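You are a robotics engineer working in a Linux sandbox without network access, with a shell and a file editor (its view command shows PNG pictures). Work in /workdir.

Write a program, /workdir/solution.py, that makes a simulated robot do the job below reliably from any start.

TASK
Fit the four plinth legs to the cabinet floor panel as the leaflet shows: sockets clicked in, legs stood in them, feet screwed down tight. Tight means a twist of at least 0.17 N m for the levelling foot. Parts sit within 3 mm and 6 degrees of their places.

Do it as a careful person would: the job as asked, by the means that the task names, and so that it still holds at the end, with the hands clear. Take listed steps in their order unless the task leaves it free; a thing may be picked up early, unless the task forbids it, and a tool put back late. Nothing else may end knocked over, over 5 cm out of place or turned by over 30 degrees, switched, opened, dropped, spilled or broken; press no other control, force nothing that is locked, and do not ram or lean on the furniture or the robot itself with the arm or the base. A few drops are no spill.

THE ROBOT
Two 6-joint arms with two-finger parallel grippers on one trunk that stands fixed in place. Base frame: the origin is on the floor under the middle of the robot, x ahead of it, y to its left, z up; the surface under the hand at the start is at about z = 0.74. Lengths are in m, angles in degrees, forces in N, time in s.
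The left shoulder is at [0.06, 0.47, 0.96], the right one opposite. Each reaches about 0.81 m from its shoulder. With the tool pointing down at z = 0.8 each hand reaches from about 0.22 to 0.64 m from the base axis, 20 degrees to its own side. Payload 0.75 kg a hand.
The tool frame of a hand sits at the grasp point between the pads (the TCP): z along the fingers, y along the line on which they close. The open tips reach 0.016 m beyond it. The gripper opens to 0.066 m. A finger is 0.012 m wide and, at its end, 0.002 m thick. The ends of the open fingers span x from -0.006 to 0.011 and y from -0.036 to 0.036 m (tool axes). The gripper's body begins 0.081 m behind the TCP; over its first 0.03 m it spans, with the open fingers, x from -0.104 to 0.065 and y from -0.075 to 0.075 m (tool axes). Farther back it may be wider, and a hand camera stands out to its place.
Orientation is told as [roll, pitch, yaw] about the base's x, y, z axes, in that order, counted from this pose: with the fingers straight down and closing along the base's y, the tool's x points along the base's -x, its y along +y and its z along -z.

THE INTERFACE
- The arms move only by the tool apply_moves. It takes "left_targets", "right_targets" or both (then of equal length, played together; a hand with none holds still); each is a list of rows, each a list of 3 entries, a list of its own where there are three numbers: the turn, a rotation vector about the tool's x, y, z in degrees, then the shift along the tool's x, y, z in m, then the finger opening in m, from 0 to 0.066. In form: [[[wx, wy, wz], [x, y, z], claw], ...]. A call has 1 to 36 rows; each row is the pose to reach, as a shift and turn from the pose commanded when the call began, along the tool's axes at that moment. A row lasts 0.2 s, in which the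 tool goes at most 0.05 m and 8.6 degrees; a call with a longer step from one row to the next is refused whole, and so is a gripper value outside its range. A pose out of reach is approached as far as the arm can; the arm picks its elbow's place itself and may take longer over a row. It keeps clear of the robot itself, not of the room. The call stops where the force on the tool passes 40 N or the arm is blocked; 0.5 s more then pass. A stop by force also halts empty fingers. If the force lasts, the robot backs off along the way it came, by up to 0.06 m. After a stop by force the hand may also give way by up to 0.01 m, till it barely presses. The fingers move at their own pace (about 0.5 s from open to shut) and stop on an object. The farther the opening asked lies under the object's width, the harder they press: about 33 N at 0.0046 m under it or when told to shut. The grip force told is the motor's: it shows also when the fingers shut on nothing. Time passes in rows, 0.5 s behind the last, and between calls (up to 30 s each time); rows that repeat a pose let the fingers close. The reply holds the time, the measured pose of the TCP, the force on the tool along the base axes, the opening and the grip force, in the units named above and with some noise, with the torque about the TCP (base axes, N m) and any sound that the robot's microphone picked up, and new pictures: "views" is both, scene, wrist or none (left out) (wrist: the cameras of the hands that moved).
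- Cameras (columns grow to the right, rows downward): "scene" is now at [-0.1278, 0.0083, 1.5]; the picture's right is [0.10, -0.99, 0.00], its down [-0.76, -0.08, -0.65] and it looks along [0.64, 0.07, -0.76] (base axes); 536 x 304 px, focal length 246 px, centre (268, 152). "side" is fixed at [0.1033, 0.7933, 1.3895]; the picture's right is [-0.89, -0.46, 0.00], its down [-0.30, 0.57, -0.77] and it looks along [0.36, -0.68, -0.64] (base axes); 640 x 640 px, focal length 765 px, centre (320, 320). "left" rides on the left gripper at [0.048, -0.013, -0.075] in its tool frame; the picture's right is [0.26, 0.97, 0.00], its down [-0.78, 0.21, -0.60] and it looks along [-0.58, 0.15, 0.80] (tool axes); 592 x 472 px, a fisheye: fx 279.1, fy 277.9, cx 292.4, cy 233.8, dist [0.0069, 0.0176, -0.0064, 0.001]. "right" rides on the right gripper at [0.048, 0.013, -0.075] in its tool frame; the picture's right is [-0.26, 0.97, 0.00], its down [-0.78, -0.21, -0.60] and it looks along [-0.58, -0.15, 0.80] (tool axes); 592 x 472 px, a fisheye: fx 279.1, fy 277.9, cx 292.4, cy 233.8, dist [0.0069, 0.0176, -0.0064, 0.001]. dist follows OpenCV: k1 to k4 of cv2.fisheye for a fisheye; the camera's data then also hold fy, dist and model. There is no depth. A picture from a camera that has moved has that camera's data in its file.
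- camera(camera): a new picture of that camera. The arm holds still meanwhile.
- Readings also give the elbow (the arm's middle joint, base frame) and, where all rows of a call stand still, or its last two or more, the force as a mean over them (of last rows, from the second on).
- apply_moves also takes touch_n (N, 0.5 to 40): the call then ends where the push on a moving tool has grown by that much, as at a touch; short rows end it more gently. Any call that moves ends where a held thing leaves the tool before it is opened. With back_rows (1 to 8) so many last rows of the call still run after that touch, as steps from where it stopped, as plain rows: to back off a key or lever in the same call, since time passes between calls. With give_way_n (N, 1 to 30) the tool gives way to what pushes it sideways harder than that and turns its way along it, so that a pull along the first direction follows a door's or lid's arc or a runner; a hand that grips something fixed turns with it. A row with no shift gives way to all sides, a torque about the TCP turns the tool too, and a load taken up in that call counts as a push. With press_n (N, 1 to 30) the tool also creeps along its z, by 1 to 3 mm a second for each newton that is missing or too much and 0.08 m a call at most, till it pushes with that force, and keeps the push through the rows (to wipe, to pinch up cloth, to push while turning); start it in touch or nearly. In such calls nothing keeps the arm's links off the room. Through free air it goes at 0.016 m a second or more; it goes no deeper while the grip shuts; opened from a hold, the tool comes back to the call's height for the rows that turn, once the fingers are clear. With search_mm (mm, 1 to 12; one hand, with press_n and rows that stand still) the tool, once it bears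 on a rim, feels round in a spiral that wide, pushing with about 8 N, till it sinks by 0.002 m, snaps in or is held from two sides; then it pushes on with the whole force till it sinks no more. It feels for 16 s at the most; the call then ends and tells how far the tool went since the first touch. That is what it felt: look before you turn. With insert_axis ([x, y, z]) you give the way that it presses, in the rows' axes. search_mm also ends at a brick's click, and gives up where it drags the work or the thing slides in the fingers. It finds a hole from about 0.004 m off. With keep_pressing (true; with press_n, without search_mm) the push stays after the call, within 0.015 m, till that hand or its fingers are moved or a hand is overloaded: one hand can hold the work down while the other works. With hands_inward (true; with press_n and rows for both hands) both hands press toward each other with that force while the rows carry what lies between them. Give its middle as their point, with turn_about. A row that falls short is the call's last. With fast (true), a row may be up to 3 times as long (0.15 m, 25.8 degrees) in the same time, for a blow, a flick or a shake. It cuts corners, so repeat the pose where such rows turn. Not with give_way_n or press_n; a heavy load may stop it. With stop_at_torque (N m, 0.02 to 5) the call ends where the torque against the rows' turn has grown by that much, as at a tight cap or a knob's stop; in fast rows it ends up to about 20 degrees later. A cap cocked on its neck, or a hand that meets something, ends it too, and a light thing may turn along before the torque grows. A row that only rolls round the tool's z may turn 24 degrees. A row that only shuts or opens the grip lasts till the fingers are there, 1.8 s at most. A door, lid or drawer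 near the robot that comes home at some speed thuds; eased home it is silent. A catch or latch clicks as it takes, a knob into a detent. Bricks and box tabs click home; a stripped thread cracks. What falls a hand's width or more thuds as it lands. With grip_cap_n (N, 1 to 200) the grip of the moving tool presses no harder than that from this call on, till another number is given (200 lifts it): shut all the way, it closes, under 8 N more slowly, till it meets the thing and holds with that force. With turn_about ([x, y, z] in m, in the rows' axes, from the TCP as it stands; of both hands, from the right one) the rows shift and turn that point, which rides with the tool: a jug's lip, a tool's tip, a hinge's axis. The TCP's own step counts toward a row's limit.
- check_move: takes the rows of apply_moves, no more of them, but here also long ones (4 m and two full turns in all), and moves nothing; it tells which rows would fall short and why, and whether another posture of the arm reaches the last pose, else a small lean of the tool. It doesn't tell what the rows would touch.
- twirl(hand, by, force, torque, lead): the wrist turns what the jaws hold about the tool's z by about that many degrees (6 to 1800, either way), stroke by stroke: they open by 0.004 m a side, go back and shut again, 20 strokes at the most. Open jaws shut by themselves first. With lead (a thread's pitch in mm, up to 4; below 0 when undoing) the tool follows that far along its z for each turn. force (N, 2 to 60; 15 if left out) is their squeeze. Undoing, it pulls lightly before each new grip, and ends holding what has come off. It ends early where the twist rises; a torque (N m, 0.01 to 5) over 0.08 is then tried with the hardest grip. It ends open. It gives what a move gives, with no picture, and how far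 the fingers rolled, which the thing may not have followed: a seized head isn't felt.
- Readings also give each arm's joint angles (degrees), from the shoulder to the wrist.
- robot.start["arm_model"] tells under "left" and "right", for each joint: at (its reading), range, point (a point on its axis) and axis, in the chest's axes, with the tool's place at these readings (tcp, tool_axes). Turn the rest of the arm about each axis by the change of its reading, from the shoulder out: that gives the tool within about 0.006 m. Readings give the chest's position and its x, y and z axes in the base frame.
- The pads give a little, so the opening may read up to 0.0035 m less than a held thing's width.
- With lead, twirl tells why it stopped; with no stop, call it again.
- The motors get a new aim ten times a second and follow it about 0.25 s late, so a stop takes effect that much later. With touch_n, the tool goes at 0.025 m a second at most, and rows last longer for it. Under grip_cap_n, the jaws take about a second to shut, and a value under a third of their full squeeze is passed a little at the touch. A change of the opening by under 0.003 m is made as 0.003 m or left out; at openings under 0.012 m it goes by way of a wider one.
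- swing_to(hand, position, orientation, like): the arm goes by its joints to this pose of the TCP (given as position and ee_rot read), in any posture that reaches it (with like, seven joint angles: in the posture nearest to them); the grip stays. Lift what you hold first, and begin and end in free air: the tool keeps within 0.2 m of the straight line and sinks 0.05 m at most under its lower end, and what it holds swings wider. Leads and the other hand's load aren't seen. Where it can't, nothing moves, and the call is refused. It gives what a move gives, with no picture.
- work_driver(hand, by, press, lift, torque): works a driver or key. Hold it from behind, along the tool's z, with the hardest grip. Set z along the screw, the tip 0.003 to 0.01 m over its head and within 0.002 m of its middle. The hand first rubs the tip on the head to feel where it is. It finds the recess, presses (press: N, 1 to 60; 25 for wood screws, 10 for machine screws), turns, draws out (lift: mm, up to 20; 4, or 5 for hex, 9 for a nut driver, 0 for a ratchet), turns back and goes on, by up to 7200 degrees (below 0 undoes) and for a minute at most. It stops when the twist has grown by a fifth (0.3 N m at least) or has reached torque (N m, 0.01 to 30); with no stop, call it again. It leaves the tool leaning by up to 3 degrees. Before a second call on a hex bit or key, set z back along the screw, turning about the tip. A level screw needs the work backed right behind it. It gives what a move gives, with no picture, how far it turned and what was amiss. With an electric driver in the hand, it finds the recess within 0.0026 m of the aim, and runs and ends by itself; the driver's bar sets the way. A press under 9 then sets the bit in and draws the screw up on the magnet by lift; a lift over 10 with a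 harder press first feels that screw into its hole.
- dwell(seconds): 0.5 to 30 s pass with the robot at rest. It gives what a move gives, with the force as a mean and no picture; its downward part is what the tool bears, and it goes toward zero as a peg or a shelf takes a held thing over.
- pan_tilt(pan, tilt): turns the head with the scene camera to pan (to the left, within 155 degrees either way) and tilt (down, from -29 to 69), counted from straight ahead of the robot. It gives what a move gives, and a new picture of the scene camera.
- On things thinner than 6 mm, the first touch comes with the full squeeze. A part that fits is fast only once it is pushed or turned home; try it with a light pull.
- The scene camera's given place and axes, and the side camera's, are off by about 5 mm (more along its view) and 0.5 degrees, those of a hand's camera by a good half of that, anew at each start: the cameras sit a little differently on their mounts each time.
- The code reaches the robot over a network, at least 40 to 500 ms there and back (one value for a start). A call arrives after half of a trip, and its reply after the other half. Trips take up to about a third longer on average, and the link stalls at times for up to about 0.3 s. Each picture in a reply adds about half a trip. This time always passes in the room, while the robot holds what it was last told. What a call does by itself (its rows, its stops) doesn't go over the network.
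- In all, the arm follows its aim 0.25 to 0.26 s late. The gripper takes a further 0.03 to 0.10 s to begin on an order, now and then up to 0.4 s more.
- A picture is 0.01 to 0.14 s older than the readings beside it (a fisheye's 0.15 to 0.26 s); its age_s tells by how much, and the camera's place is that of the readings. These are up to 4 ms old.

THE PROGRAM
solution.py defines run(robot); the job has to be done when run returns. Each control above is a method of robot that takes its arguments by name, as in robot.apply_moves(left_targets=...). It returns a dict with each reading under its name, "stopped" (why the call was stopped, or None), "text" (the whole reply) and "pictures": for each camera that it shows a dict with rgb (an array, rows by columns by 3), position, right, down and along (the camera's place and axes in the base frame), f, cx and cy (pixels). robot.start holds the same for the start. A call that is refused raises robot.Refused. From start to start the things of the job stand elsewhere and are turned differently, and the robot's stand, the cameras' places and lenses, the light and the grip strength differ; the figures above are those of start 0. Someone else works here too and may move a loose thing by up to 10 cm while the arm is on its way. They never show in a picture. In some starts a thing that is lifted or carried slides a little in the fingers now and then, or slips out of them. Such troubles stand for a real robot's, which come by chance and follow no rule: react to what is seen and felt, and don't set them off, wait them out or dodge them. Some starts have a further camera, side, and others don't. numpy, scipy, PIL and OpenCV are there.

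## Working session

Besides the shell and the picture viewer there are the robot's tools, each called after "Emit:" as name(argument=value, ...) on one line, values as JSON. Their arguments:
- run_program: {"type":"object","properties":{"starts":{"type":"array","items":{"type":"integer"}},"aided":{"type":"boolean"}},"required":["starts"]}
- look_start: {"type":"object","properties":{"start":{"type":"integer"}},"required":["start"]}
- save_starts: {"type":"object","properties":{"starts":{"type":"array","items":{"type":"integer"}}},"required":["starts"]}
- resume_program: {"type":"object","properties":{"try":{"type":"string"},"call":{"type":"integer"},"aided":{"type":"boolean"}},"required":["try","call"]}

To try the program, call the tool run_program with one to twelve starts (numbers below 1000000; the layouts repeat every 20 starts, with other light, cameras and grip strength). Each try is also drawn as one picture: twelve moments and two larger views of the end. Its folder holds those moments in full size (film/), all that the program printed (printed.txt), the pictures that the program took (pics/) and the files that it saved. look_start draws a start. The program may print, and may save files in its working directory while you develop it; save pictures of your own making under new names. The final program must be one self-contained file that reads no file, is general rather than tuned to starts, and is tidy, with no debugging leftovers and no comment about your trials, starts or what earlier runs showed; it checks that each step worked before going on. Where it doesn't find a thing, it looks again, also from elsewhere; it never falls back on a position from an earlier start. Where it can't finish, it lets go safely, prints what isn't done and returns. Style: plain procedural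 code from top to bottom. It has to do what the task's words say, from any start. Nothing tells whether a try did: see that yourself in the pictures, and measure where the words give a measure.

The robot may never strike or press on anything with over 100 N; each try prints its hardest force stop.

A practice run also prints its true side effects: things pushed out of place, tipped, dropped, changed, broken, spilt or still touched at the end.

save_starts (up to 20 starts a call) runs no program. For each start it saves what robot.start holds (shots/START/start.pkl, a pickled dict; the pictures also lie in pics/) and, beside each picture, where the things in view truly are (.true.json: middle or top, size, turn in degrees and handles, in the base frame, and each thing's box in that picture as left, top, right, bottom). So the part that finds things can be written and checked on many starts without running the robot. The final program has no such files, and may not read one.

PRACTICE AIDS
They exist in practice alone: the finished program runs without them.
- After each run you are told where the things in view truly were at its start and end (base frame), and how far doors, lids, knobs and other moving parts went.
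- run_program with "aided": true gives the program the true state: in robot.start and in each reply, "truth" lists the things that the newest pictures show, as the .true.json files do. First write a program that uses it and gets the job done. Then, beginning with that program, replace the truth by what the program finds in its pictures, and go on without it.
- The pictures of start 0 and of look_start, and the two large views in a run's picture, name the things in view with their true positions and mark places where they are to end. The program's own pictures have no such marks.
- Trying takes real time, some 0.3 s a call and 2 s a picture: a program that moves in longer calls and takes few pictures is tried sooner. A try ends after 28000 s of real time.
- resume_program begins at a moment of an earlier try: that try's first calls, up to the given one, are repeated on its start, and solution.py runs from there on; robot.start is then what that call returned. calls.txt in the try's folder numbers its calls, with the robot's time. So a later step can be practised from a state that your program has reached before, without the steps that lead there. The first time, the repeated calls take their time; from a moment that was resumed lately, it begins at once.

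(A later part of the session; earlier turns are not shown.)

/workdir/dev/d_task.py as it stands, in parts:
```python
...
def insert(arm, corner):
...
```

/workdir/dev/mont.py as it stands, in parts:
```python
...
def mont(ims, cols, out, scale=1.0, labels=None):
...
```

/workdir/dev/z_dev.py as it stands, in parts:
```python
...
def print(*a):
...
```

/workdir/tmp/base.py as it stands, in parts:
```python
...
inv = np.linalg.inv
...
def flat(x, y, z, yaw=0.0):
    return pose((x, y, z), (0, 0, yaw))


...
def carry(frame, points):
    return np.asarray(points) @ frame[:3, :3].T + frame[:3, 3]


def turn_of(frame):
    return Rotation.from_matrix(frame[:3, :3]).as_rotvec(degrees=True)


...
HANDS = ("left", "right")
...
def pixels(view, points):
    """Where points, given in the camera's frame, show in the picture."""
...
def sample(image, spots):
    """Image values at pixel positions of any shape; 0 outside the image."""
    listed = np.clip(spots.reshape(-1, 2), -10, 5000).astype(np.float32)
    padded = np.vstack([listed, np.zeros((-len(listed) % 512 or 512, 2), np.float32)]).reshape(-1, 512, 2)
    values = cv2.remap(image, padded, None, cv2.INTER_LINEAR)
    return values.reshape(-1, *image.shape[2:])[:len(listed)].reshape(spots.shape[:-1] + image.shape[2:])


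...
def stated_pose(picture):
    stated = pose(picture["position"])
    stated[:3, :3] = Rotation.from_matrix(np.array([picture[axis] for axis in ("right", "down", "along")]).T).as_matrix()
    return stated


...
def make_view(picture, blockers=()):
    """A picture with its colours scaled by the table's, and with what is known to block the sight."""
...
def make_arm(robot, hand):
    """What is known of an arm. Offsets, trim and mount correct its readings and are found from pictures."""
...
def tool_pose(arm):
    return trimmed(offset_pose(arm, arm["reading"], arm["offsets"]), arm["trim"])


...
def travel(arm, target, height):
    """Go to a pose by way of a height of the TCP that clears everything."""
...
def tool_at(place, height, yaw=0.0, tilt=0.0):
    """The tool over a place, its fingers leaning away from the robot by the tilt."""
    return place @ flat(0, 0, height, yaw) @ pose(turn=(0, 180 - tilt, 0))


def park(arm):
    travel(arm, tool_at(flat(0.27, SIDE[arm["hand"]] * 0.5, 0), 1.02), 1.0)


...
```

Emit:
run_program(starts=[13,5], aided=true)

```text
start 13: the program ran to its end; ended at 292 s after 49 calls; force stops 0; side effects: none; picture: runs/030_start13/film.png
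truly, at the start (base frame, m): cabinet floor panel middle [0.542, 0.037, 0.749], turned -93.0 degrees; plinth leg middle [0.562, 0.406, 0.796], turned -105.0 degrees; plinth leg middle [0.589, -0.25, 0.796], turned -78.0 degrees; plinth leg middle [0.541, 0.327, 0.796], turned -105.0 degrees; plinth leg middle [0.606, -0.33, 0.796], turned -78.0 degrees; leg socket middle [0.398, 0.45, 0.776], turned -105.0 degrees; levelling foot middle [0.48, 0.428, 0.764], turned -105.0 degrees; leg socket middle [0.423, -0.286, 0.776], turned -78.0 degrees; levelling foot middle [0.506, -0.268, 0.764], turned -78.0 degrees; leg socket middle [0.377, 0.371, 0.776], turned -105.0 degrees; levelling foot middle [0.459, 0.349, 0.764], turned -105.0 degrees; leg socket middle [0.44, -0.366, 0.776], turned -78.0 degrees; levelling foot middle [0.523, -0.348, 0.764], turned -78.0 degrees; parts rack middle [0.47, 0.389, 0.754], turned -105.0 degrees; parts rack middle [0.514, -0.308, 0.754], turned -78.0 degrees
truly, at the end (base frame, m): cabinet floor panel middle [0.618, 0.015, 0.749], turned -87.0 degrees; plinth leg middle [0.562, 0.406, 0.796], turned -105.0 degrees; plinth leg middle [0.589, -0.25, 0.796], turned -78.0 degrees; plinth leg middle [0.541, 0.327, 0.796], turned -105.0 degrees; plinth leg middle [0.606, -0.33, 0.796], turned -78.0 degrees; leg socket middle [0.398, 0.45, 0.776], turned -105.0 degrees; levelling foot middle [0.48, 0.428, 0.764], turned -105.0 degrees; leg socket middle [0.423, -0.286, 0.776], turned -78.0 degrees; levelling foot middle [0.506, -0.268, 0.764], turned -78.0 degrees; leg socket middle [0.377, 0.371, 0.776], turned -105.0 degrees; levelling foot middle [0.459, 0.349, 0.764], turned -105.0 degrees; leg socket middle [0.44, -0.366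, 0.776], turned -78.0 degrees; levelling foot middle [0.523, -0.348, 0.764], turned -78.0 degrees; parts rack middle [0.47, 0.389, 0.754], turned -105.0 degrees; parts rack middle [0.514, -0.308, 0.754], turned -78.0 degrees
yaw -3 [] [('left', [], [-0.6, 4.0], [-0.3, 6.5]), ('right', [(7, '', None)], [1.5, 8.0], [0.6, 0.3])]

start 5: the program ran to its end; ended at 421 s after 69 calls; force stops 0; side effects: none; picture: runs/030_start5/film.png
truly, at the start (base frame, m): cabinet floor panel middle [0.5, 0.036, 0.749], turned -96.0 degrees; plinth leg middle [0.538, 0.437, 0.796], turned -113.0 degrees; plinth leg middle [0.519, -0.289, 0.796], turned -94.0 degrees; plinth leg middle [0.506, 0.362, 0.796], turned -113.0 degrees; plinth leg middle [0.513, -0.371, 0.796], turned -94.0 degrees; leg socket middle [0.381, 0.504, 0.776], turned -113.0 degrees; levelling foot middle [0.46, 0.471, 0.764], turned -113.0 degrees; leg socket middle [0.349, -0.278, 0.776], turned -94.0 degrees; levelling foot middle [0.434, -0.283, 0.764], turned -94.0 degrees; leg socket middle [0.349, 0.429, 0.776], turned -113.0 degrees; levelling foot middle [0.428, 0.395, 0.764], turned -113.0 degrees; leg socket middle [0.344, -0.359, 0.776], turned -94.0 degrees; levelling foot middle [0.428, -0.365, 0.764], turned -94.0 degrees; parts rack middle [0.444, 0.433, 0.754], turned -113.0 degrees; parts rack middle [0.431, -0.324, 0.754], turned -94.0 degrees
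truly, at the end (base frame, m): cabinet floor panel middle [0.5, 0.036, 0.749], turned -96.0 degrees; plinth leg middle [0.538, 0.437, 0.796], turned -113.0 degrees; plinth leg middle [0.519, -0.289, 0.796], turned -94.0 degrees; plinth leg middle [0.506, 0.362, 0.796], turned -113.0 degrees; plinth leg middle [0.513, -0.371, 0.796], turned -94.0 degrees; leg socket middle [0.381, 0.504, 0.776], turned -113.0 degrees; levelling foot middle [0.46, 0.471, 0.764], turned -113.0 degrees; leg socket middle [0.349, -0.278, 0.776], turned -94.0 degrees; levelling foot middle [0.434, -0.283, 0.764], turned -94.0 degrees; leg socket middle [0.349, 0.429, 0.776], turned -113.0 degrees; levelling foot middle [0.428, 0.395, 0.764], turned -113.0 degrees; leg socket middle [0.344, -0.359, 0.776], turned -94.0 degrees; levelling foot middle [0.428, -0.365, 0.764], turned -94.0 degrees; parts rack middle [0.444, 0.433, 0.754], turned -113.0 degrees; parts rack middle [0.431, -0.324, 0.754], turned -94.0 degrees
yaw -6 [] [('left', [], [-0.4, 6.0], [-0.1, 5.7]), ('right', [], [-0.9, 7.2], [-0.3, 6.3])]
```

Emit:
run_program(starts=[0,1,2,3,4,6,7,8,9,33], aided=true)

```text
start 0: the program ran to its end; ended at 414 s after 65 calls; force stops 0; side effects: none; picture: runs/031_start0/film.png
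truly, at the start (base frame, m): cabinet floor panel middle [0.529, 0.057, 0.749], turned -81.0 degrees; plinth leg middle [0.558, 0.435, 0.796], turned -107.0 degrees; plinth leg middle [0.542, -0.249, 0.796], turned -77.0 degrees; plinth leg middle [0.534, 0.357, 0.796], turned -107.0 degrees; plinth leg middle [0.56, -0.329, 0.796], turned -77.0 degrees; leg socket middle [0.396, 0.485, 0.776], turned -107.0 degrees; levelling foot middle [0.477, 0.46, 0.764], turned -107.0 degrees; leg socket middle [0.376, -0.287, 0.776], turned -77.0 degrees; levelling foot middle [0.459, -0.268, 0.764], turned -77.0 degrees; leg socket middle [0.371, 0.407, 0.776], turned -107.0 degrees; levelling foot middle [0.452, 0.382, 0.764], turned -107.0 degrees; leg socket middle [0.394, -0.367, 0.776], turned -77.0 degrees; levelling foot middle [0.477, -0.348, 0.764], turned -77.0 degrees; parts rack middle [0.465, 0.421, 0.754], turned -107.0 degrees; parts rack middle [0.468, -0.308, 0.754], turned -77.0 degrees
truly, at the end (base frame, m): cabinet floor panel middle [0.529, 0.057, 0.749], turned -81.0 degrees; plinth leg middle [0.558, 0.435, 0.796], turned -107.0 degrees; plinth leg middle [0.542, -0.249, 0.796], turned -77.0 degrees; plinth leg middle [0.534, 0.357, 0.796], turned -107.0 degrees; plinth leg middle [0.56, -0.329, 0.796], turned -77.0 degrees; leg socket middle [0.396, 0.485, 0.776], turned -107.0 degrees; levelling foot middle [0.477, 0.46, 0.764], turned -107.0 degrees; leg socket middle [0.376, -0.287, 0.776], turned -77.0 degrees; levelling foot middle [0.459, -0.268, 0.764], turned -77.0 degrees; leg socket middle [0.371, 0.407, 0.776], turned -107.0 degrees; levelling foot middle [0.452, 0.382, 0.764], turned -107.0 degrees; leg socket middle [0.394,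 -0.367, 0.776], turned -77.0 degrees; levelling foot middle [0.477, -0.348, 0.764], turned -77.0 degrees; parts rack middle [0.465, 0.421, 0.754], turned -107.0 degrees; parts rack middle [0.468, -0.308, 0.754], turned -77.0 degrees
yaw 9 [] [('left', [], [-0.6, 7.8], [-0.8, 4.9]), ('right', [], [-0.9, 5.4], [-0.7, 6.3])]

start 1: the program ran to its end; ended at 431 s after 66 calls; force stops 0; side effects: none; picture: runs/031_start1/film.png
truly, at the start (base frame, m): cabinet floor panel middle [0.505, 0.046, 0.749], turned -81.0 degrees; plinth leg middle [0.596, 0.421, 0.796], turned -113.0 degrees; plinth leg middle [0.667, -0.264, 0.796], turned -78.0 degrees; plinth leg middle [0.564, 0.346, 0.796], turned -113.0 degrees; plinth leg middle [0.684, -0.344, 0.796], turned -78.0 degrees; leg socket middle [0.44, 0.488, 0.776], turned -113.0 degrees; levelling foot middle [0.518, 0.454, 0.764], turned -113.0 degrees; leg socket middle [0.501, -0.3, 0.776], turned -78.0 degrees; levelling foot middle [0.584, -0.282, 0.764], turned -78.0 degrees; leg socket middle [0.408, 0.413, 0.776], turned -113.0 degrees; levelling foot middle [0.486, 0.379, 0.764], turned -113.0 degrees; leg socket middle [0.518, -0.38, 0.776], turned -78.0 degrees; levelling foot middle [0.601, -0.362, 0.764], turned -78.0 degrees; parts rack middle [0.502, 0.417, 0.754], turned -113.0 degrees
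truly, at the end (base frame, m): cabinet floor panel middle [0.505, 0.046, 0.749], turned -81.0 degrees; plinth leg middle [0.596, 0.421, 0.796], turned -113.0 degrees; plinth leg middle [0.667, -0.264, 0.796], turned -78.0 degrees; plinth leg middle [0.564, 0.346, 0.796], turned -113.0 degrees; plinth leg middle [0.684, -0.344, 0.796], turned -78.0 degrees; leg socket middle [0.44, 0.488, 0.776], turned -113.0 degrees; levelling foot middle [0.518, 0.454, 0.764], turned -113.0 degrees; leg socket middle [0.501, -0.3, 0.776], turned -78.0 degrees; levelling foot middle [0.584, -0.282, 0.764], turned -78.0 degrees; leg socket middle [0.408, 0.413, 0.776], turned -113.0 degrees; levelling foot middle [0.486, 0.379, 0.764], turned -113.0 degrees; leg socket middle [0.518, -0.38, 0.776], turned -78.0 degrees; levelling foot middle [0.601, -0.362, 0.764], turned -78.0 degrees; parts rack middle [0.502, 0.417, 0.754], turned -113.0 degrees
yaw 9 [] [('left', [], [-0.6, 7.2], [-0.4, 5.6]), ('right', [], [-0.2, 6.0], [-0.6, 6.6])]

start 2: the program ran to its end; ended at 438 s after 69 calls; force stops 0; side effects: none; picture: runs/031_start2/film.png
truly, at the start (base frame, m): cabinet floor panel middle [0.506, 0.053, 0.749], turned -92.0 degrees; plinth leg middle [0.631, 0.46, 0.796], turned -82.0 degrees; plinth leg middle [0.564, -0.33, 0.796], turned -115.0 degrees; plinth leg middle [0.643, 0.379, 0.796], turned -82.0 degrees; plinth leg middle [0.53, -0.404, 0.796], turned -115.0 degrees; leg socket middle [0.463, 0.436, 0.776], turned -82.0 degrees; levelling foot middle [0.547, 0.448, 0.764], turned -82.0 degrees; leg socket middle [0.41, -0.259, 0.776], turned -115.0 degrees; levelling foot middle [0.487, -0.294, 0.764], turned -115.0 degrees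; leg socket middle [0.475, 0.354, 0.776], turned -82.0 degrees; levelling foot middle [0.559, 0.367, 0.764], turned -82.0 degrees; leg socket middle [0.375, -0.333, 0.776], turned -115.0 degrees; levelling foot middle [0.453, -0.369, 0.764], turned -115.0 degrees; parts rack middle [0.553, 0.407, 0.754], turned -82.0 degrees
truly, at the end (base frame, m): cabinet floor panel middle [0.506, 0.053, 0.749], turned -92.0 degrees; plinth leg middle [0.631, 0.46, 0.796], turned -82.0 degrees; plinth leg middle [0.564, -0.33, 0.796], turned -115.0 degrees; plinth leg middle [0.643, 0.379, 0.796], turned -82.0 degrees; plinth leg middle [0.53, -0.404, 0.796], turned -115.0 degrees; leg socket middle [0.463, 0.436, 0.776], turned -82.0 degrees; levelling foot middle [0.547, 0.448, 0.764], turned -82.0 degrees; leg socket middle [0.41, -0.259, 0.776], turned -115.0 degrees; levelling foot middle [0.487, -0.294, 0.764], turned -115.0 degrees; leg socket middle [0.475, 0.354, 0.776], turned -82.0 degrees; levelling foot middle [0.559, 0.367, 0.764], turned -82.0 degrees; leg socket middle [0.375, -0.333, 0.776], turned -115.0 degrees; levelling foot middle [0.453, -0.369, 0.764], turned -115.0 degrees; parts rack middle [0.47, -0.332, 0.754], turned -115.0 degrees; parts rack middle [0.553, 0.407, 0.754], turned -82.0 degrees
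yaw -2 [] [('left', [], [0.0, 6.6], [-0.1, 8.2]), ('right', [], [0.4, 7.0], [-1.1, 7.0])]

start 3: the program ran to its end; ended at 429 s after 69 calls; force stops 0; side effects: none; picture: runs/031_start3/film.png
truly, at the start (base frame, m): cabinet floor panel middle [0.463, 0.045, 0.749], turned -94.0 degrees; plinth leg middle [0.553, 0.471, 0.796], turned -78.0 degrees; plinth leg middle [0.59, -0.283, 0.796], turned -83.0 degrees; plinth leg middle [0.569, 0.391, 0.796], turned -78.0 degrees; plinth leg middle [0.6, -0.364, 0.796], turned -83.0 degrees; leg socket middle [0.386, 0.436, 0.776], turned -78.0 degrees; levelling foot middle [0.469, 0.453, 0.764], turned -78.0 degrees; leg socket middle [0.421, -0.303, 0.776], turned -83.0 degrees; levelling foot middle [0.506, -0.293, 0.764], turned -83.0 degrees; leg socket middle [0.403, 0.355, 0.776], turned -78.0 degrees; levelling foot middle [0.486, 0.373, 0.764], turned -78.0 degrees; leg socket middle [0.431, -0.384, 0.776], turned -83.0 degrees; levelling foot middle [0.515, -0.374, 0.764], turned -83.0 degrees; parts rack middle [0.478, 0.413, 0.754], turned -78.0 degrees; parts rack middle [0.51, -0.333, 0.754], turned -83.0 degrees
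truly, at the end (base frame, m): cabinet floor panel middle [0.463, 0.045, 0.749], turned -94.0 degrees; plinth leg middle [0.553, 0.471, 0.796], turned -78.0 degrees; plinth leg middle [0.59, -0.283, 0.796], turned -83.0 degrees; plinth leg middle [0.569, 0.391, 0.796], turned -78.0 degrees; plinth leg middle [0.6, -0.364, 0.796], turned -83.0 degrees; leg socket middle [0.386, 0.436, 0.776], turned -78.0 degrees; levelling foot middle [0.469, 0.453, 0.764], turned -78.0 degrees; leg socket middle [0.421, -0.303, 0.776], turned -83.0 degrees; levelling foot middle [0.506, -0.293, 0.764], turned -83.0 degrees; leg socket middle [0.403, 0.355, 0.776], turned -78.0 degrees; levelling foot middle [0.486, 0.373, 0.764], turned -78.0 degrees; leg socket middle [0.431, -0.384, 0.776], turned -83.0 degrees; levelling foot middle [0.515, -0.374, 0.764], turned -83.0 degrees; parts rack middle [0.478, 0.413, 0.754], turned -78.0 degrees; parts rack middle [0.51, -0.333, 0.754], turned -83.0 degrees
yaw -4 [] [('left', [], [-0.8, 8.4], [-0.8, 5.7]), ('right', [], [-0.5, 6.3], [-0.3, 5.4])]

start 4: the program ran to its end; ended at 419 s after 68 calls; force stops 0; side effects: none; picture: runs/031_start4/film.png
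truly, at the start (base frame, m): cabinet floor panel middle [0.481, 0.043, 0.749], turned -95.0 degrees; plinth leg middle [0.65, 0.417, 0.796], turned -90.0 degrees; plinth leg middle [0.564, -0.28, 0.796], turned -92.0 degrees; plinth leg middle [0.649, 0.335, 0.796], turned -90.0 degrees; plinth leg middle [0.562, -0.362, 0.796], turned -92.0 degrees; leg socket middle [0.48, 0.418, 0.776], turned -90.0 degrees; levelling foot middle [0.565, 0.417, 0.764], turned -90.0 degrees; leg socket middle [0.394, -0.275, 0.776], turned -92.0 degrees; levelling foot middle [0.479, -0.277, 0.764], turned -92.0 degrees; leg socket middle [0.479, 0.336, 0.776], turned -90.0 degrees; levelling foot middle [0.564, 0.335, 0.764], turned -90.0 degrees; leg socket middle [0.392, -0.357, 0.776], turned -92.0 degrees; levelling foot middle [0.477, -0.359, 0.764], turned -92.0 degrees; parts rack middle [0.564, 0.376, 0.754], turned -90.0 degrees; parts rack middle [0.478, -0.318, 0.754], turned -92.0 degrees
truly, at the end (base frame, m): cabinet floor panel middle [0.481, 0.043, 0.749], turned -95.0 degrees; plinth leg middle [0.65, 0.417, 0.796], turned -90.0 degrees; plinth leg middle [0.564, -0.28, 0.796], turned -92.0 degrees; plinth leg middle [0.649, 0.335, 0.796], turned -90.0 degrees; plinth leg middle [0.562, -0.362, 0.796], turned -92.0 degrees; leg socket middle [0.48, 0.418, 0.776], turned -90.0 degrees; levelling foot middle [0.565, 0.417, 0.764], turned -90.0 degrees; leg socket middle [0.394, -0.275, 0.776], turned -92.0 degrees; levelling foot middle [0.479, -0.277, 0.764], turned -92.0 degrees; leg socket middle [0.479, 0.336, 0.776], turned -90.0 degrees; levelling foot middle [0.564, 0.335, 0.764], turned -90.0 degrees; leg socket middle [0.392, -0.357, 0.776],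 turned -92.0 degrees; levelling foot middle [0.477, -0.359, 0.764], turned -92.0 degrees; parts rack middle [0.478, -0.318, 0.754], turned -92.0 degrees; parts rack middle [0.564, 0.376, 0.754], turned -90.0 degrees
yaw -5 [] [('left', [], [-1.1, 7.0], [-0.4, 7.7]), ('right', [], [-0.3, 7.3], [-0.9, 7.5])]

start 6: the program ran to its end; ended at 420 s after 66 calls; force stops 0; side effects: none; picture: runs/031_start6/film.png
truly, at the start (base frame, m): cabinet floor panel middle [0.468, 0.055, 0.749], turned -101.0 degrees; plinth leg middle [0.656, 0.478, 0.796], turned -83.0 degrees; plinth leg middle [0.499, -0.283, 0.796], turned -88.0 degrees; plinth leg middle [0.666, 0.396, 0.796], turned -83.0 degrees; plinth leg middle [0.501, -0.365, 0.796], turned -88.0 degrees; leg socket middle [0.487, 0.457, 0.776], turned -83.0 degrees; levelling foot middle [0.572, 0.468, 0.764], turned -83.0 degrees; leg socket middle [0.329, -0.289, 0.776], turned -88.0 degrees; levelling foot middle [0.414, -0.286, 0.764], turned -88.0 degrees; leg socket middle [0.497, 0.376, 0.776], turned -83.0 degrees; levelling foot middle [0.582, 0.386, 0.764], turned -83.0 degrees; leg socket middle [0.331, -0.371, 0.776], turned -88.0 degrees; levelling foot middle [0.416, -0.368, 0.764], turned -88.0 degrees; parts rack middle [0.577, 0.427, 0.754], turned -83.0 degrees; parts rack middle [0.415, -0.327, 0.754], turned -88.0 degrees
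truly, at the end (base frame, m): cabinet floor panel middle [0.468, 0.055, 0.749], turned -101.0 degrees; plinth leg middle [0.656, 0.478, 0.796], turned -83.0 degrees; plinth leg middle [0.499, -0.283, 0.796], turned -88.0 degrees; plinth leg middle [0.666, 0.396, 0.796], turned -83.0 degrees; plinth leg middle [0.501, -0.365, 0.796], turned -88.0 degrees; leg socket middle [0.487, 0.457, 0.776], turned -83.0 degrees; levelling foot middle [0.572, 0.468, 0.764], turned -83.0 degrees; leg socket middle [0.329, -0.289, 0.776], turned -88.0 degrees; levelling foot middle [0.414, -0.286, 0.764], turned -88.0 degrees; leg socket middle [0.497, 0.376, 0.776], turned -83.0 degrees; levelling foot middle [0.582, 0.386, 0.764], turned -83.0 degrees; leg socket middle [0.331, -0.371, 0.776], turned -88.0 degrees; levelling foot middle [0.416, -0.368, 0.764], turned -88.0 degrees; parts rack middle [0.415, -0.327, 0.754], turned -88.0 degrees; parts rack middle [0.577, 0.427, 0.754], turned -83.0 degrees
yaw -11 [] [('left', [], [-1.4, 8.5], [-0.5, 6.3]), ('right', [], [-1.5, 7.9], [-0.4, 5.0])]

start 7: the program ran to its end; ended at 419 s after 65 calls; force stops 0; side effects: none; picture: runs/031_start7/film.png
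truly, at the start (base frame, m): cabinet floor panel middle [0.53, 0.029, 0.749], turned -92.0 degrees; plinth leg middle [0.67, 0.441, 0.796], turned -104.0 degrees; plinth leg middle [0.568, -0.282, 0.796], turned -92.0 degrees; plinth leg middle [0.65, 0.361, 0.796], turned -104.0 degrees; plinth leg middle [0.565, -0.364, 0.796], turned -92.0 degrees; leg socket middle [0.504, 0.481, 0.776], turned -104.0 degrees; levelling foot middle [0.587, 0.461, 0.764], turned -104.0 degrees; leg socket middle [0.398, -0.276, 0.776], turned -92.0 degrees; levelling foot middle [0.483, -0.279, 0.764], turned -92.0 degrees; leg socket middle [0.485, 0.401, 0.776], turned -104.0 degrees; levelling foot middle [0.567, 0.381, 0.764], turned -104.0 degrees; leg socket middle [0.395, -0.358, 0.776], turned -92.0 degrees; levelling foot middle [0.48, -0.361, 0.764], turned -92.0 degrees; parts rack middle [0.577, 0.421, 0.754], turned -104.0 degrees
truly, at the end (base frame, m): cabinet floor panel middle [0.53, 0.029, 0.749], turned -92.0 degrees; plinth leg middle [0.67, 0.441, 0.796], turned -104.0 degrees; plinth leg middle [0.568, -0.282, 0.796], turned -92.0 degrees; plinth leg middle [0.65, 0.361, 0.796], turned -104.0 degrees; plinth leg middle [0.565, -0.364, 0.796], turned -92.0 degrees; leg socket middle [0.504, 0.481, 0.776], turned -104.0 degrees; levelling foot middle [0.587, 0.461, 0.764], turned -104.0 degrees; leg socket middle [0.398, -0.276, 0.776], turned -92.0 degrees; levelling foot middle [0.483, -0.279, 0.764], turned -92.0 degrees; leg socket middle [0.485, 0.401, 0.776], turned -104.0 degrees; levelling foot middle [0.567, 0.381, 0.764], turned -104.0 degrees; leg socket middle [0.395, -0.358, 0.776], turned -92.0 degrees; levelling foot middle [0.48,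 -0.361, 0.764], turned -92.0 degrees; parts rack middle [0.482, -0.32, 0.754], turned -92.0 degrees; parts rack middle [0.577, 0.421, 0.754], turned -104.0 degrees
yaw -2 [] [('left', [], [-1.0, 7.1], [1.0, 5.3]), ('right', [], [-0.3, 8.9], [0.0, 7.3])]

start 8: the program ran to its end; ended at 427 s after 67 calls; force stops 0; side effects: none; picture: runs/031_start8/film.png
truly, at the start (base frame, m): cabinet floor panel middle [0.48, 0.042, 0.749], turned -98.0 degrees; plinth leg middle [0.557, 0.419, 0.796], turned -109.0 degrees; plinth leg middle [0.64, -0.289, 0.796], turned -91.0 degrees; plinth leg middle [0.53, 0.342, 0.796], turned -109.0 degrees; plinth leg middle [0.638, -0.371, 0.796], turned -91.0 degrees; leg socket middle [0.397, 0.475, 0.776], turned -109.0 degrees; levelling foot middle [0.477, 0.447, 0.764], turned -109.0 degrees; leg socket middle [0.47, -0.285, 0.776], turned -91.0 degrees; levelling foot middle [0.555, -0.287, 0.764], turned -91.0 degrees; leg socket middle [0.37, 0.398, 0.776], turned -109.0 degrees; levelling foot middle [0.45, 0.37, 0.764], turned -109.0 degrees; leg socket middle [0.468, -0.367, 0.776], turned -91.0 degrees; levelling foot middle [0.553, -0.369, 0.764], turned -91.0 degrees; parts rack middle [0.463, 0.408, 0.754], turned -109.0 degrees; parts rack middle [0.554, -0.328, 0.754], turned -91.0 degrees
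truly, at the end (base frame, m): cabinet floor panel middle [0.48, 0.042, 0.749], turned -98.0 degrees; plinth leg middle [0.557, 0.419, 0.796], turned -109.0 degrees; plinth leg middle [0.64, -0.289, 0.796], turned -91.0 degrees; plinth leg middle [0.53, 0.342, 0.796], turned -109.0 degrees; plinth leg middle [0.638, -0.371, 0.796], turned -91.0 degrees; leg socket middle [0.397, 0.475, 0.776], turned -109.0 degrees; levelling foot middle [0.477, 0.447, 0.764], turned -109.0 degrees; leg socket middle [0.47, -0.285, 0.776], turned -91.0 degrees; levelling foot middle [0.555, -0.287, 0.764], turned -91.0 degrees; leg socket middle [0.37, 0.398, 0.776], turned -109.0 degrees; levelling foot middle [0.45, 0.37, 0.764], turned -109.0 degrees; leg socket middle [0.468, -0.367, 0.776], turned -91.0 degrees; levelling foot middle [0.553, -0.369, 0.764], turned -91.0 degrees; parts rack middle [0.463, 0.408, 0.754], turned -109.0 degrees; parts rack middle [0.554, -0.328, 0.754], turned -91.0 degrees
yaw -8 [] [('left', [], [-0.8, 7.5], [-0.2, 5.4]), ('right', [], [-0.2, 5.5], [-0.4, 6.4])]

start 9: the program ran to its end; ended at 434 s after 66 calls; force stops 0; side effects: none; picture: runs/031_start9/film.png
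truly, at the start (base frame, m): cabinet floor panel middle [0.472, 0.041, 0.749], turned -89.0 degrees; plinth leg middle [0.609, 0.445, 0.796], turned -85.0 degrees; plinth leg middle [0.5, -0.29, 0.796], turned -94.0 degrees; plinth leg middle [0.617, 0.363, 0.796], turned -85.0 degrees; plinth leg middle [0.494, -0.372, 0.796], turned -94.0 degrees; leg socket middle [0.44, 0.43, 0.776], turned -85.0 degrees; levelling foot middle [0.525, 0.437, 0.764], turned -85.0 degrees; leg socket middle [0.33, -0.278, 0.776], turned -94.0 degrees; levelling foot middle [0.415, -0.284, 0.764], turned -94.0 degrees; leg socket middle [0.447, 0.348, 0.776], turned -85.0 degrees; levelling foot middle [0.532, 0.356, 0.764], turned -85.0 degrees; leg socket middle [0.325, -0.36, 0.776], turned -94.0 degrees; levelling foot middle [0.409, -0.366, 0.764], turned -94.0 degrees; parts rack middle [0.528, 0.397, 0.754], turned -85.0 degrees; parts rack middle [0.412, -0.325, 0.754], turned -94.0 degrees
truly, at the end (base frame, m): cabinet floor panel middle [0.472, 0.041, 0.749], turned -89.0 degrees; plinth leg middle [0.609, 0.445, 0.796], turned -85.0 degrees; plinth leg middle [0.5, -0.29, 0.796], turned -94.0 degrees; plinth leg middle [0.617, 0.363, 0.796], turned -85.0 degrees; plinth leg middle [0.494, -0.372, 0.796], turned -94.0 degrees; leg socket middle [0.44, 0.43, 0.776], turned -85.0 degrees; levelling foot middle [0.525, 0.437, 0.764], turned -85.0 degrees; leg socket middle [0.33, -0.278, 0.776], turned -94.0 degrees; levelling foot middle [0.415, -0.284, 0.764], turned -94.0 degrees; leg socket middle [0.447, 0.348, 0.776], turned -85.0 degrees; levelling foot middle [0.532, 0.356, 0.764], turned -85.0 degrees; leg socket middle [0.325, -0.36, 0.776], turned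 -94.0 degrees; levelling foot middle [0.409, -0.366, 0.764], turned -94.0 degrees; parts rack middle [0.412, -0.325, 0.754], turned -94.0 degrees; parts rack middle [0.528, 0.397, 0.754], turned -85.0 degrees
yaw 1 [] [('left', [], [-0.6, 7.1], [-1.0, 4.8]), ('right', [], [0.2, 7.5], [-0.5, 7.7])]

start 33: the program ran to its end; ended at 297 s after 51 calls; force stops 1, the hardest at 47 N; side effects: none; picture: runs/031_start33/film.png
truly, at the start (base frame, m): cabinet floor panel middle [0.542, 0.037, 0.749], turned -93.0 degrees; plinth leg middle [0.562, 0.406, 0.796], turned -105.0 degrees; plinth leg middle [0.589, -0.25, 0.796], turned -78.0 degrees; plinth leg middle [0.541, 0.327, 0.796], turned -105.0 degrees; plinth leg middle [0.606, -0.33, 0.796], turned -78.0 degrees; leg socket middle [0.398, 0.45, 0.776], turned -105.0 degrees; levelling foot middle [0.48, 0.428, 0.764], turned -105.0 degrees; leg socket middle [0.423, -0.286, 0.776], turned -78.0 degrees; levelling foot middle [0.506, -0.268, 0.764], turned -78.0 degrees; leg socket middle [0.377, 0.371, 0.776], turned -105.0 degrees; levelling foot middle [0.459, 0.349, 0.764], turned -105.0 degrees; leg socket middle [0.44, -0.366, 0.776], turned -78.0 degrees; levelling foot middle [0.523, -0.348, 0.764], turned -78.0 degrees; parts rack middle [0.469, 0.389, 0.754], turned -105.0 degrees; parts rack middle [0.514, -0.308, 0.754], turned -78.0 degrees
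truly, at the end (base frame, m): cabinet floor panel middle [0.611, 0.014, 0.749], turned -85.0 degrees; plinth leg middle [0.562, 0.406, 0.796], turned -105.0 degrees; plinth leg middle [0.589, -0.25, 0.796], turned -78.0 degrees; plinth leg middle [0.541, 0.327, 0.796], turned -105.0 degrees; plinth leg middle [0.606, -0.33, 0.796], turned -78.0 degrees; leg socket middle [0.398, 0.45, 0.776], turned -105.0 degrees; levelling foot middle [0.48, 0.428, 0.764], turned -105.0 degrees; leg socket middle [0.423, -0.286, 0.776], turned -78.0 degrees; levelling foot middle [0.506, -0.268, 0.764], turned -78.0 degrees; leg socket middle [0.377, 0.371, 0.776], turned -105.0 degrees; levelling foot middle [0.459, 0.349, 0.764], turned -105.0 degrees; leg socket middle [0.44, -0.366, 0.776], turned -78.0 degrees; levelling foot middle [0.523, -0.348, 0.764], turned -78.0 degrees; parts rack middle [0.469, 0.389, 0.754], turned -105.0 degrees; parts rack middle [0.514, -0.308, 0.754], turned -78.0 degrees
yaw -3 [] [('left', [], [-1.0, 4.9], [-0.5, 4.3]), ('right', [(6, 'stopped in row 26 (right hand): the force on the tool passed its limit at 47 N (', None)], [-0.3, 7.9], [6.0, 0.2])]
```

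```bash
cd /workdir; cat > tmp/tab.py <<'E'
import pickle,cv2,numpy as np,json,glob,sys
exec(open('tmp/base.py').read())
sys.path.insert(0,'dev'); from mont import mont
ims=[]
for s in range(20):
    st=pickle.load(open(f'shots/{s}/start.pkl','rb')); p=st['pictures']['scene']
    v=make_view(p); cam=stated_pose(p)
    g=np.moveaxis(np.mgrid[0:500,0:800,0:1],0,-1)[:,:,0]*(-0.002,-0.002,0)+(1.1,0.8,0.74)
    sp=pixels(v,carry(inv(cam),g)); im=sample(p['rgb'].astype(np.float32),sp).astype(np.uint8)
    w=sample(v['colours']['wood'],sp)
    pts=[]
    for j in range(220,580,4):
        col=w[380:460,j]; k=np.where((col[:-1]>0)&(col[1:]<=0))[0]
        if len(k): k=k[-1]; pts.append((0.8-0.002*j,1.1-0.002*(380+k+col[k]/(col[k]-col[k+1]))))
    pts=np.array(pts); ok=np.ones(len(pts),bool)
    for tol in (0.02,0.008,0.004,0.003):
        c=np.polyfit(pts[ok,0],pts[ok,1],1); ok=np.abs(np.polyval(c,pts[:,0])-pts[:,1])<tol
    t=json.load(open(glob.glob(f'shots/{s}/pics/*scene*.true.json')[0])); t=t if isinstance(t,list) else list(t.values())[0]
    py=[x for x in t if 'panel' in x['name']]
    print(s,'edge x %.3f yaw %.1f'%(c[1],-np.degrees(np.arctan(c[0]))),ok.sum(),'panel',[x.get('yaw') for x in py], [x.get('size') for x in py])
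    ims.append(im[...,::-1])
mont([ims[i] for i in (13,0,5,2,7,3)],2,'tmp/m.png',0.8,[13,0,5,2,7,3])
E
python3 tmp/tab.py
```

```text
Traceback (most recent call last):
  File "/workdir/tmp/tab.py", line 19, in <module>
    py=[x for x in t if 'panel' in x['name']]
                   ^
TypeError: 'float' object is not iterable
```

View /workdir/tmp/m.png

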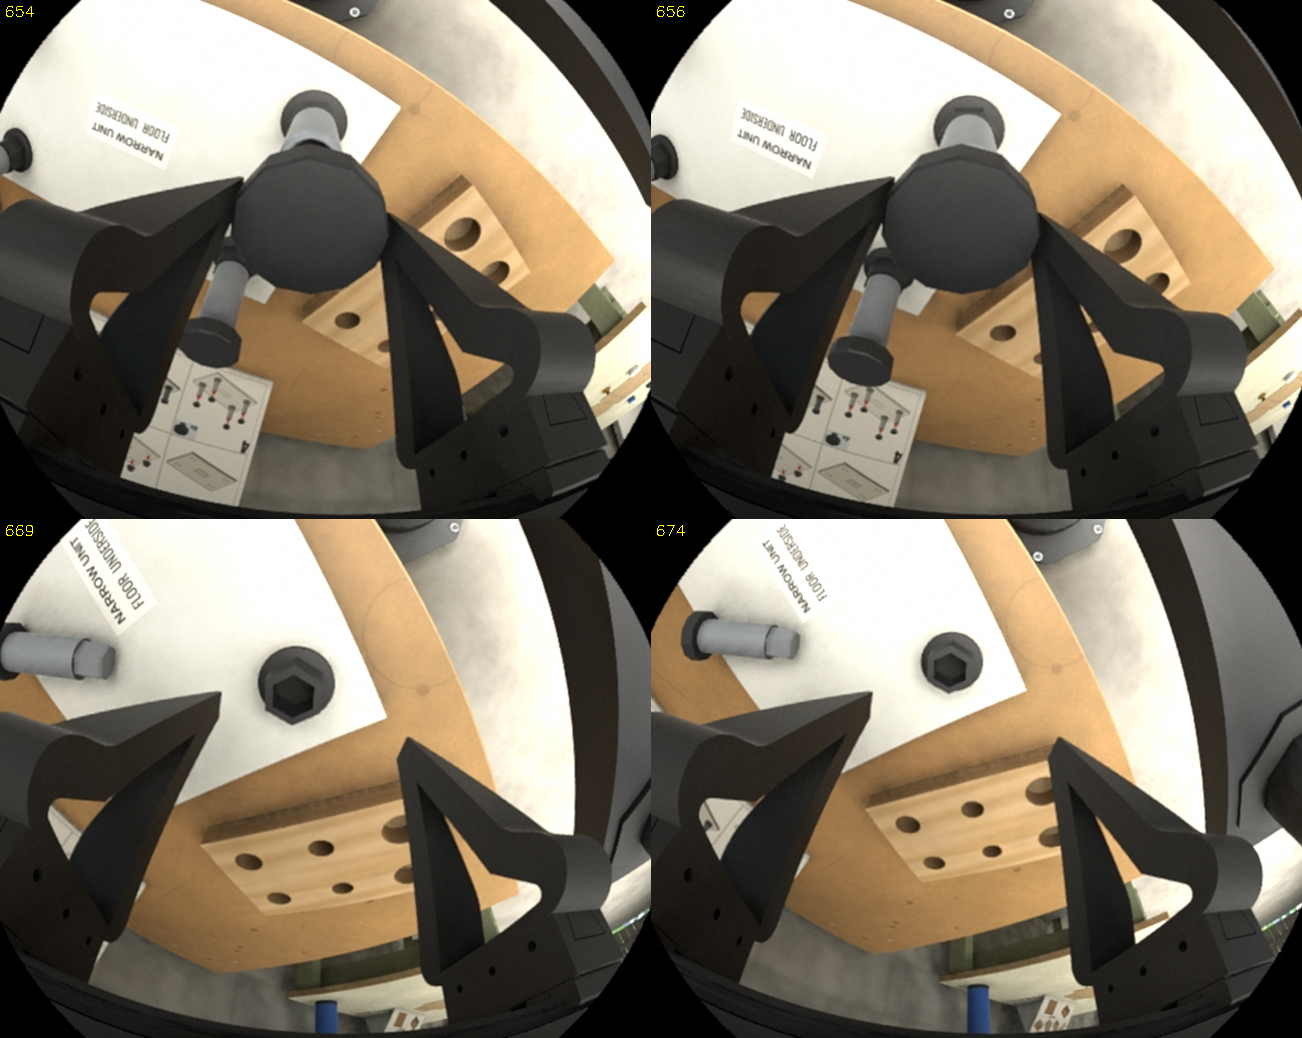

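```bash
cd /workdir; python3 - <<'E'
s=open('tmp/tab.py').read()
s=s.replace("list(t.values())[0]","[v for v in t.values() if isinstance(v,list) and v and isinstance(v[0],dict)][0]").replace(", [x.get('size') for x in py]","")
open('tmp/tab.py','w').write(s)
E
python3 tmp/tab.py
```

```text
0 edge x 0.259 yaw 0.4 90 panel [-81.0]
1 edge x 0.259 yaw 0.3 89 panel [-81.0]
2 edge x 0.235 yaw -0.4 88 panel [-92.0]
3 edge x 0.240 yaw -0.0 85 panel [-94.0]
4 edge x 0.232 yaw -0.1 83 panel [-95.0]
5 edge x 0.249 yaw 0.4 88 panel [-96.0]
6 edge x 0.252 yaw 0.9 90 panel [-101.0]
7 edge x 0.241 yaw 0.3 85 panel [-92.0]
8 edge x 0.240 yaw -0.4 89 panel [-98.0]
9 edge x 0.242 yaw -0.3 90 panel [-89.0]
10 edge x 0.243 yaw -0.5 87 panel [-92.0]
11 edge x 0.253 yaw 0.6 90 panel [-95.0]
12 edge x 0.242 yaw -0.1 81 panel [-85.0]
13 edge x 0.244 yaw 0.5 89 panel [-93.0]
14 edge x 0.247 yaw -0.7 89 panel [-82.0]
15 edge x 0.236 yaw 0.4 89 panel [-82.0]
16 edge x 0.249 yaw 0.4 87 panel [-88.0]
17 edge x 0.246 yaw 0.5 86 panel [-93.0]
18 edge x 0.237 yaw -0.5 86 panel [-89.0]
19 edge x 0.242 yaw -0.1 89 panel [-92.0]
```

```bash
cd /workdir; python3 - <<'E'
import pickle,numpy as np
L=pickle.load(open('runs/012_start0/log.pkl','rb'))
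for i in range(822,834):
    n,k,r=L[i]
    print(i,np.round(np.array(k['left_targets'][-1][1])*1e3),r['left_position'],r['left_ee_rot'],r['left_joint angles'],r['left_elbow'],[l for l in r['text'].split('\n') if not l.startswith(('left','right','chest','head','time'))])
m=L[0][2]['arm_model']['left']; print(m['range'],m['point'])
E
```

```text
822 [-26.   9.  53.] [0.224, -0.0326, 0.8019] [-2.6, -20.8, 9.7] [79.6, 44.1, 0.0, 74.8, -24.0, 60.3, 100.7] [0.1051, 0.2221, 1.1343] []
823 [-39.  12.  58.] [0.2447, -0.0276, 0.7855] [-2.6, -20.8, 9.3] [77.2, 45.6, 0.0, 75.6, -24.6, 57.2, 99.1] [0.117, 0.22, 1.1269] []
824 [-38.  13.  39.] [0.2447, -0.0275, 0.7854] [-2.6, -20.8, 9.2] [77.2, 45.6, 0.0, 75.6, -24.6, 57.2, 99.1] [0.117, 0.22, 1.1269] []
825 [-51.  16.  44.] [0.2447, -0.0273, 0.7852] [-2.6, -20.8, 9.2] [77.2, 45.6, 0.0, 75.6, -24.6, 57.2, 99.1] [0.117, 0.22, 1.1269] []
826 [-63.  18.  49.] [0.2447, -0.0272, 0.785] [-2.5, -20.8, 9.2] [77.2, 45.6, 0.0, 75.6, -24.6, 57.2, 99.1] [0.117, 0.22, 1.1269] []
827 [-76.  21.  53.] [0.3043, -0.0137, 0.7769] [-3.6, -20.3, 6.9] [70.0, 46.1, 0.0, 76.5, -24.3, 51.7, 90.5] [0.148, 0.228, 1.125] []
828 [-35.  21.  28.] [0.336, -0.0051, 0.7768] [-3.6, -21.2, 7.7] [66.7, 46.9, 0.0, 75.1, -25.0, 51.3, 88.4] [0.163, 0.2318, 1.1218] []
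829 [-17.  19.  21.] [0.3487, -0.0007, 0.7774] [-3.7, -21.4, 8.1] [65.3, 47.0, 0.0, 74.8, -25.1, 50.9, 87.4] [0.169, 0.2339, 1.121] ['stops so far: 1, the hardest at 40 N', 'stopped in row 7 (left hand): the force on the tool passed its limit at 40 N (the readings are from after the stop); the commanded pose is now the measured one']
830 [-18.  20.  22.] [0.3514, 0.0014, 0.777] [-3.4, -20.8, 7.0] [64.7, 46.9, 0.0, 74.9, -24.2, 50.7, 85.3] [0.171, 0.2349, 1.122] ['stops so far: 1, the hardest at 40 N']
831 [-28.  22.  25.] [0.3742, 0.011, 0.7771] [-3.5, -21.0, 8.2] [62.1, 47.4, 0.0, 74.0, -24.1, 50.5, 83.8] [0.1818, 0.2391, 1.1191] ['stops so far: 1, the hardest at 40 N']
832 [-6. 14. 17.] [0.3783, 0.0124, 0.7766] [-3.2, -21.5, 7.9] [61.8, 47.6, 0.0, 73.7, -24.8, 50.5, 83.6] [0.184, 0.239, 1.1181] ['stops so far: 1, the hardest at 40 N']
833 [22. 12. -5.] [0.3785, 0.0179, 0.7769] [-3.8, -22.3, 9.8] [61.8, 46.8, 0.0, 75.6, -26.3, 49.6, 86.7] [0.1822, 0.2411, 1.122] ['stops so far: 1, the hardest at 40 N']
[[-175.0, 175.0], [-104.0, 70.0], [0.0, 0.0], [2.0, 178.0], [-175.0, 175.0], [-105.0, 126.0], [-175.0, 175.0]] [[0.06, 0.47, -0.048], [0.06, 0.47, 0.0], [0.06, 0.47, 0.0], [0.1203, 0.438, 0.2981], [0.295, 0.3455, 0.2678], [0.3824, 0.2992, 0.2527], [0.3807, 0.3, 0.148]]
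```

```bash
cd /workdir; cp tmp/base.py solution.py; cat >> solution.py <<'E'

def run(robot):
    arms=[make_arm(robot,h) for h in HANDS]
    for a in arms: park(a)
    arm=arms[0]
    travel(arm,tool_at(flat(0.28,0.05,0),0.9),0.96)
    first=True
    for tilt,yaw in ((20,0),(10,0),(0,0),(-10,0),(0,-90),(0,180)):
        line=[]
        for y in (-0.03,0.03,0.09):
            for x in (0.20,0.22,0.24,0.26):
                t=tool_at(flat(x,y,0),0.763,yaw,tilt)
                d=inv(tool_pose(arm))@t
                r=robot.check_move(left_targets=[[turn_of(d).tolist(),d[:3,3].tolist(),0.066]])
                if first and x<0.21: print({k:v for k,v in r.items() if k!="pictures"}); first=False
                line.append(r["text"].replace("\n"," ")[:0]+("." if "short" not in r["text"] else "X"))
            line.append(" ")
        print(tilt,yaw,"".join(line))
    print(r["text"])
E
```

```text
(no output)
```

Emit:
run_program(starts=[0], aided=true)

```text
start 0: the program ran to its end; ended at 16 s after 77 calls; force stops 0; side effects: none; picture: runs/032_start0/film.png
truly, at the start (base frame, m): cabinet floor panel middle [0.529, 0.057, 0.749], turned -81.0 degrees; plinth leg middle [0.558, 0.435, 0.796], turned -107.0 degrees; plinth leg middle [0.542, -0.249, 0.796], turned -77.0 degrees; plinth leg middle [0.534, 0.357, 0.796], turned -107.0 degrees; plinth leg middle [0.56, -0.329, 0.796], turned -77.0 degrees; leg socket middle [0.396, 0.485, 0.776], turned -107.0 degrees; levelling foot middle [0.477, 0.46, 0.764], turned -107.0 degrees; leg socket middle [0.376, -0.287, 0.776], turned -77.0 degrees; levelling foot middle [0.459, -0.268, 0.764], turned -77.0 degrees; leg socket middle [0.371, 0.407, 0.776], turned -107.0 degrees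; levelling foot middle [0.452, 0.382, 0.764], turned -107.0 degrees; leg socket middle [0.394, -0.367, 0.776], turned -77.0 degrees; levelling foot middle [0.477, -0.348, 0.764], turned -77.0 degrees; parts rack middle [0.465, 0.421, 0.754], turned -107.0 degrees; parts rack middle [0.468, -0.308, 0.754], turned -77.0 degrees
truly, at the end (base frame, m): cabinet floor panel middle [0.529, 0.057, 0.749], turned -81.0 degrees; plinth leg middle [0.558, 0.435, 0.796], turned -107.0 degrees; plinth leg middle [0.542, -0.249, 0.796], turned -77.0 degrees; plinth leg middle [0.534, 0.357, 0.796], turned -107.0 degrees; plinth leg middle [0.56, -0.329, 0.796], turned -77.0 degrees; leg socket middle [0.396, 0.485, 0.776], turned -107.0 degrees; levelling foot middle [0.477, 0.46, 0.764], turned -107.0 degrees; leg socket middle [0.376, -0.287, 0.776], turned -77.0 degrees; levelling foot middle [0.459, -0.268, 0.764], turned -77.0 degrees; leg socket middle [0.371, 0.407, 0.776], turned -107.0 degrees; levelling foot middle [0.452, 0.382, 0.764], turned -107.0 degrees; leg socket middle [0.394, -0.367, 0.776], turned -77.0 degrees; levelling foot middle [0.477, -0.348, 0.764], turned -77.0 degrees; parts rack middle [0.468, -0.308, 0.754], turned -77.0 degrees; parts rack middle [0.465, 0.421, 0.754], turned -107.0 degrees
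hort by 0.039 m and 4.0 degrees; no clear posture reaches the last pose from here; it does with the tool turned by [0.0, 30.0, 0.0] degrees about the base axes)", 'truth': [{'name': 'cabinet floor panel', 'centre': [0.529, 0.057, 0.749], 'size': [0.42, 0.265, 0.018], 'yaw': -81.0, 'tilt': 0, 'foot_top_z': [0.74, 0.758]}, {'name': 'plinth leg', 'centre': [0.558, 0.435, 0.796], 'size': [0.034, 0.034, 0.105], 'yaw': -107.0, 'tilt': 0, 'foot_top_z': [0.744, 0.849]}, {'name': 'plinth leg', 'centre': [0.542, -0.249, 0.796], 'size': [0.034, 0.034, 0.105], 'yaw': -77.0, 'tilt': 0, 'foot_top_z': [0.744, 0.849]}, {'name': 'plinth leg', 'centre': [0.534, 0.357, 0.796], 'size': [0.034, 0.034, 0.105], 'yaw': -107.0, 'tilt': 0, 'foot_top_z': [0.744, 0.849]}, {'name': 'plinth leg', 'centre': [0.56, -0.329, 0.796], 'size': [0.034, 0.034, 0.105], 'yaw': -77.0, 'tilt': 0, 'foot_top_z': [0.744, 0.849]}, {'name': 'leg socket', 'centre': [0.396, 0.485, 0.776], 'size': [0.056, 0.056, 0.039], 'yaw': -107.0, 'tilt': 0, 'foot_top_z': [0.757, 0.796]}, {'name': 'levelling foot', 'centre': [0.477, 0.46, 0.764], 'size': [0.052, 0.052, 0.037], 'yaw': -107.0, 'tilt': 0, 'foot_top_z': [0.746, 0.783]}, {'name': 'leg socket', 'centre': [0.376, -0.287, 0.776], 'size': [0.056, 0.056, 0.039], 'yaw': -77.0, 'tilt': 0, 'foot_top_z': [0.757, 0.796]}, {'name': 'levelling foot', 'centre': [0.459, -0.268, 0.764], 'size': [0.052, 0.052, 0.037], 'yaw': -77.0, 'tilt': 0, 'foot_top_z': [0.746, 0.783]}, {'name': 'leg socket', 'centre': [0.371, 0.407, 0.776], 'size': [0.056, 0.056, 0.039], 'yaw': -107.0, 'tilt': 0, 'foot_top_z': [0.757, 0.796]}, {'name': 'levelling foot', 'centre': [0.452, 0.382, 0.764], 'size': [0.052, 0.052, 0.037], 'yaw': -107.0, 'tilt': 0, 'foot_top_z': [0.746, 0.783]}, {'name': 'leg socket', 'centre':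 [0.394, -0.367, 0.776], 'size': [0.056, 0.056, 0.039], 'yaw': -77.0, 'tilt': 0, 'foot_top_z': [0.757, 0.796]}, {'name': 'levelling foot', 'centre': [0.477, -0.348, 0.764], 'size': [0.052, 0.052, 0.037], 'yaw': -77.0, 'tilt': 0, 'foot_top_z': [0.746, 0.783]}, {'name': 'parts rack', 'centre': [0.468, -0.308, 0.754], 'size': [0.164, 0.25, 0.028], 'yaw': -77.0, 'tilt': 0, 'foot_top_z': [0.74, 0.768]}, {'name': 'parts rack', 'centre': [0.465, 0.421, 0.754], 'size': [0.164, 0.25, 0.028], 'yaw': -107.0, 'tilt': 0, 'foot_top_z': [0.74, 0.768]}]}
20 0 XXXX XXXX XXXX 
10 0 XXX. XXX. XXX. 
0 0 X... X... X... 
-10 0 .... .... .... 
0 -90 XX.. XX.. XX.. 
0 180 X... X... X... 
every row is in reach
```

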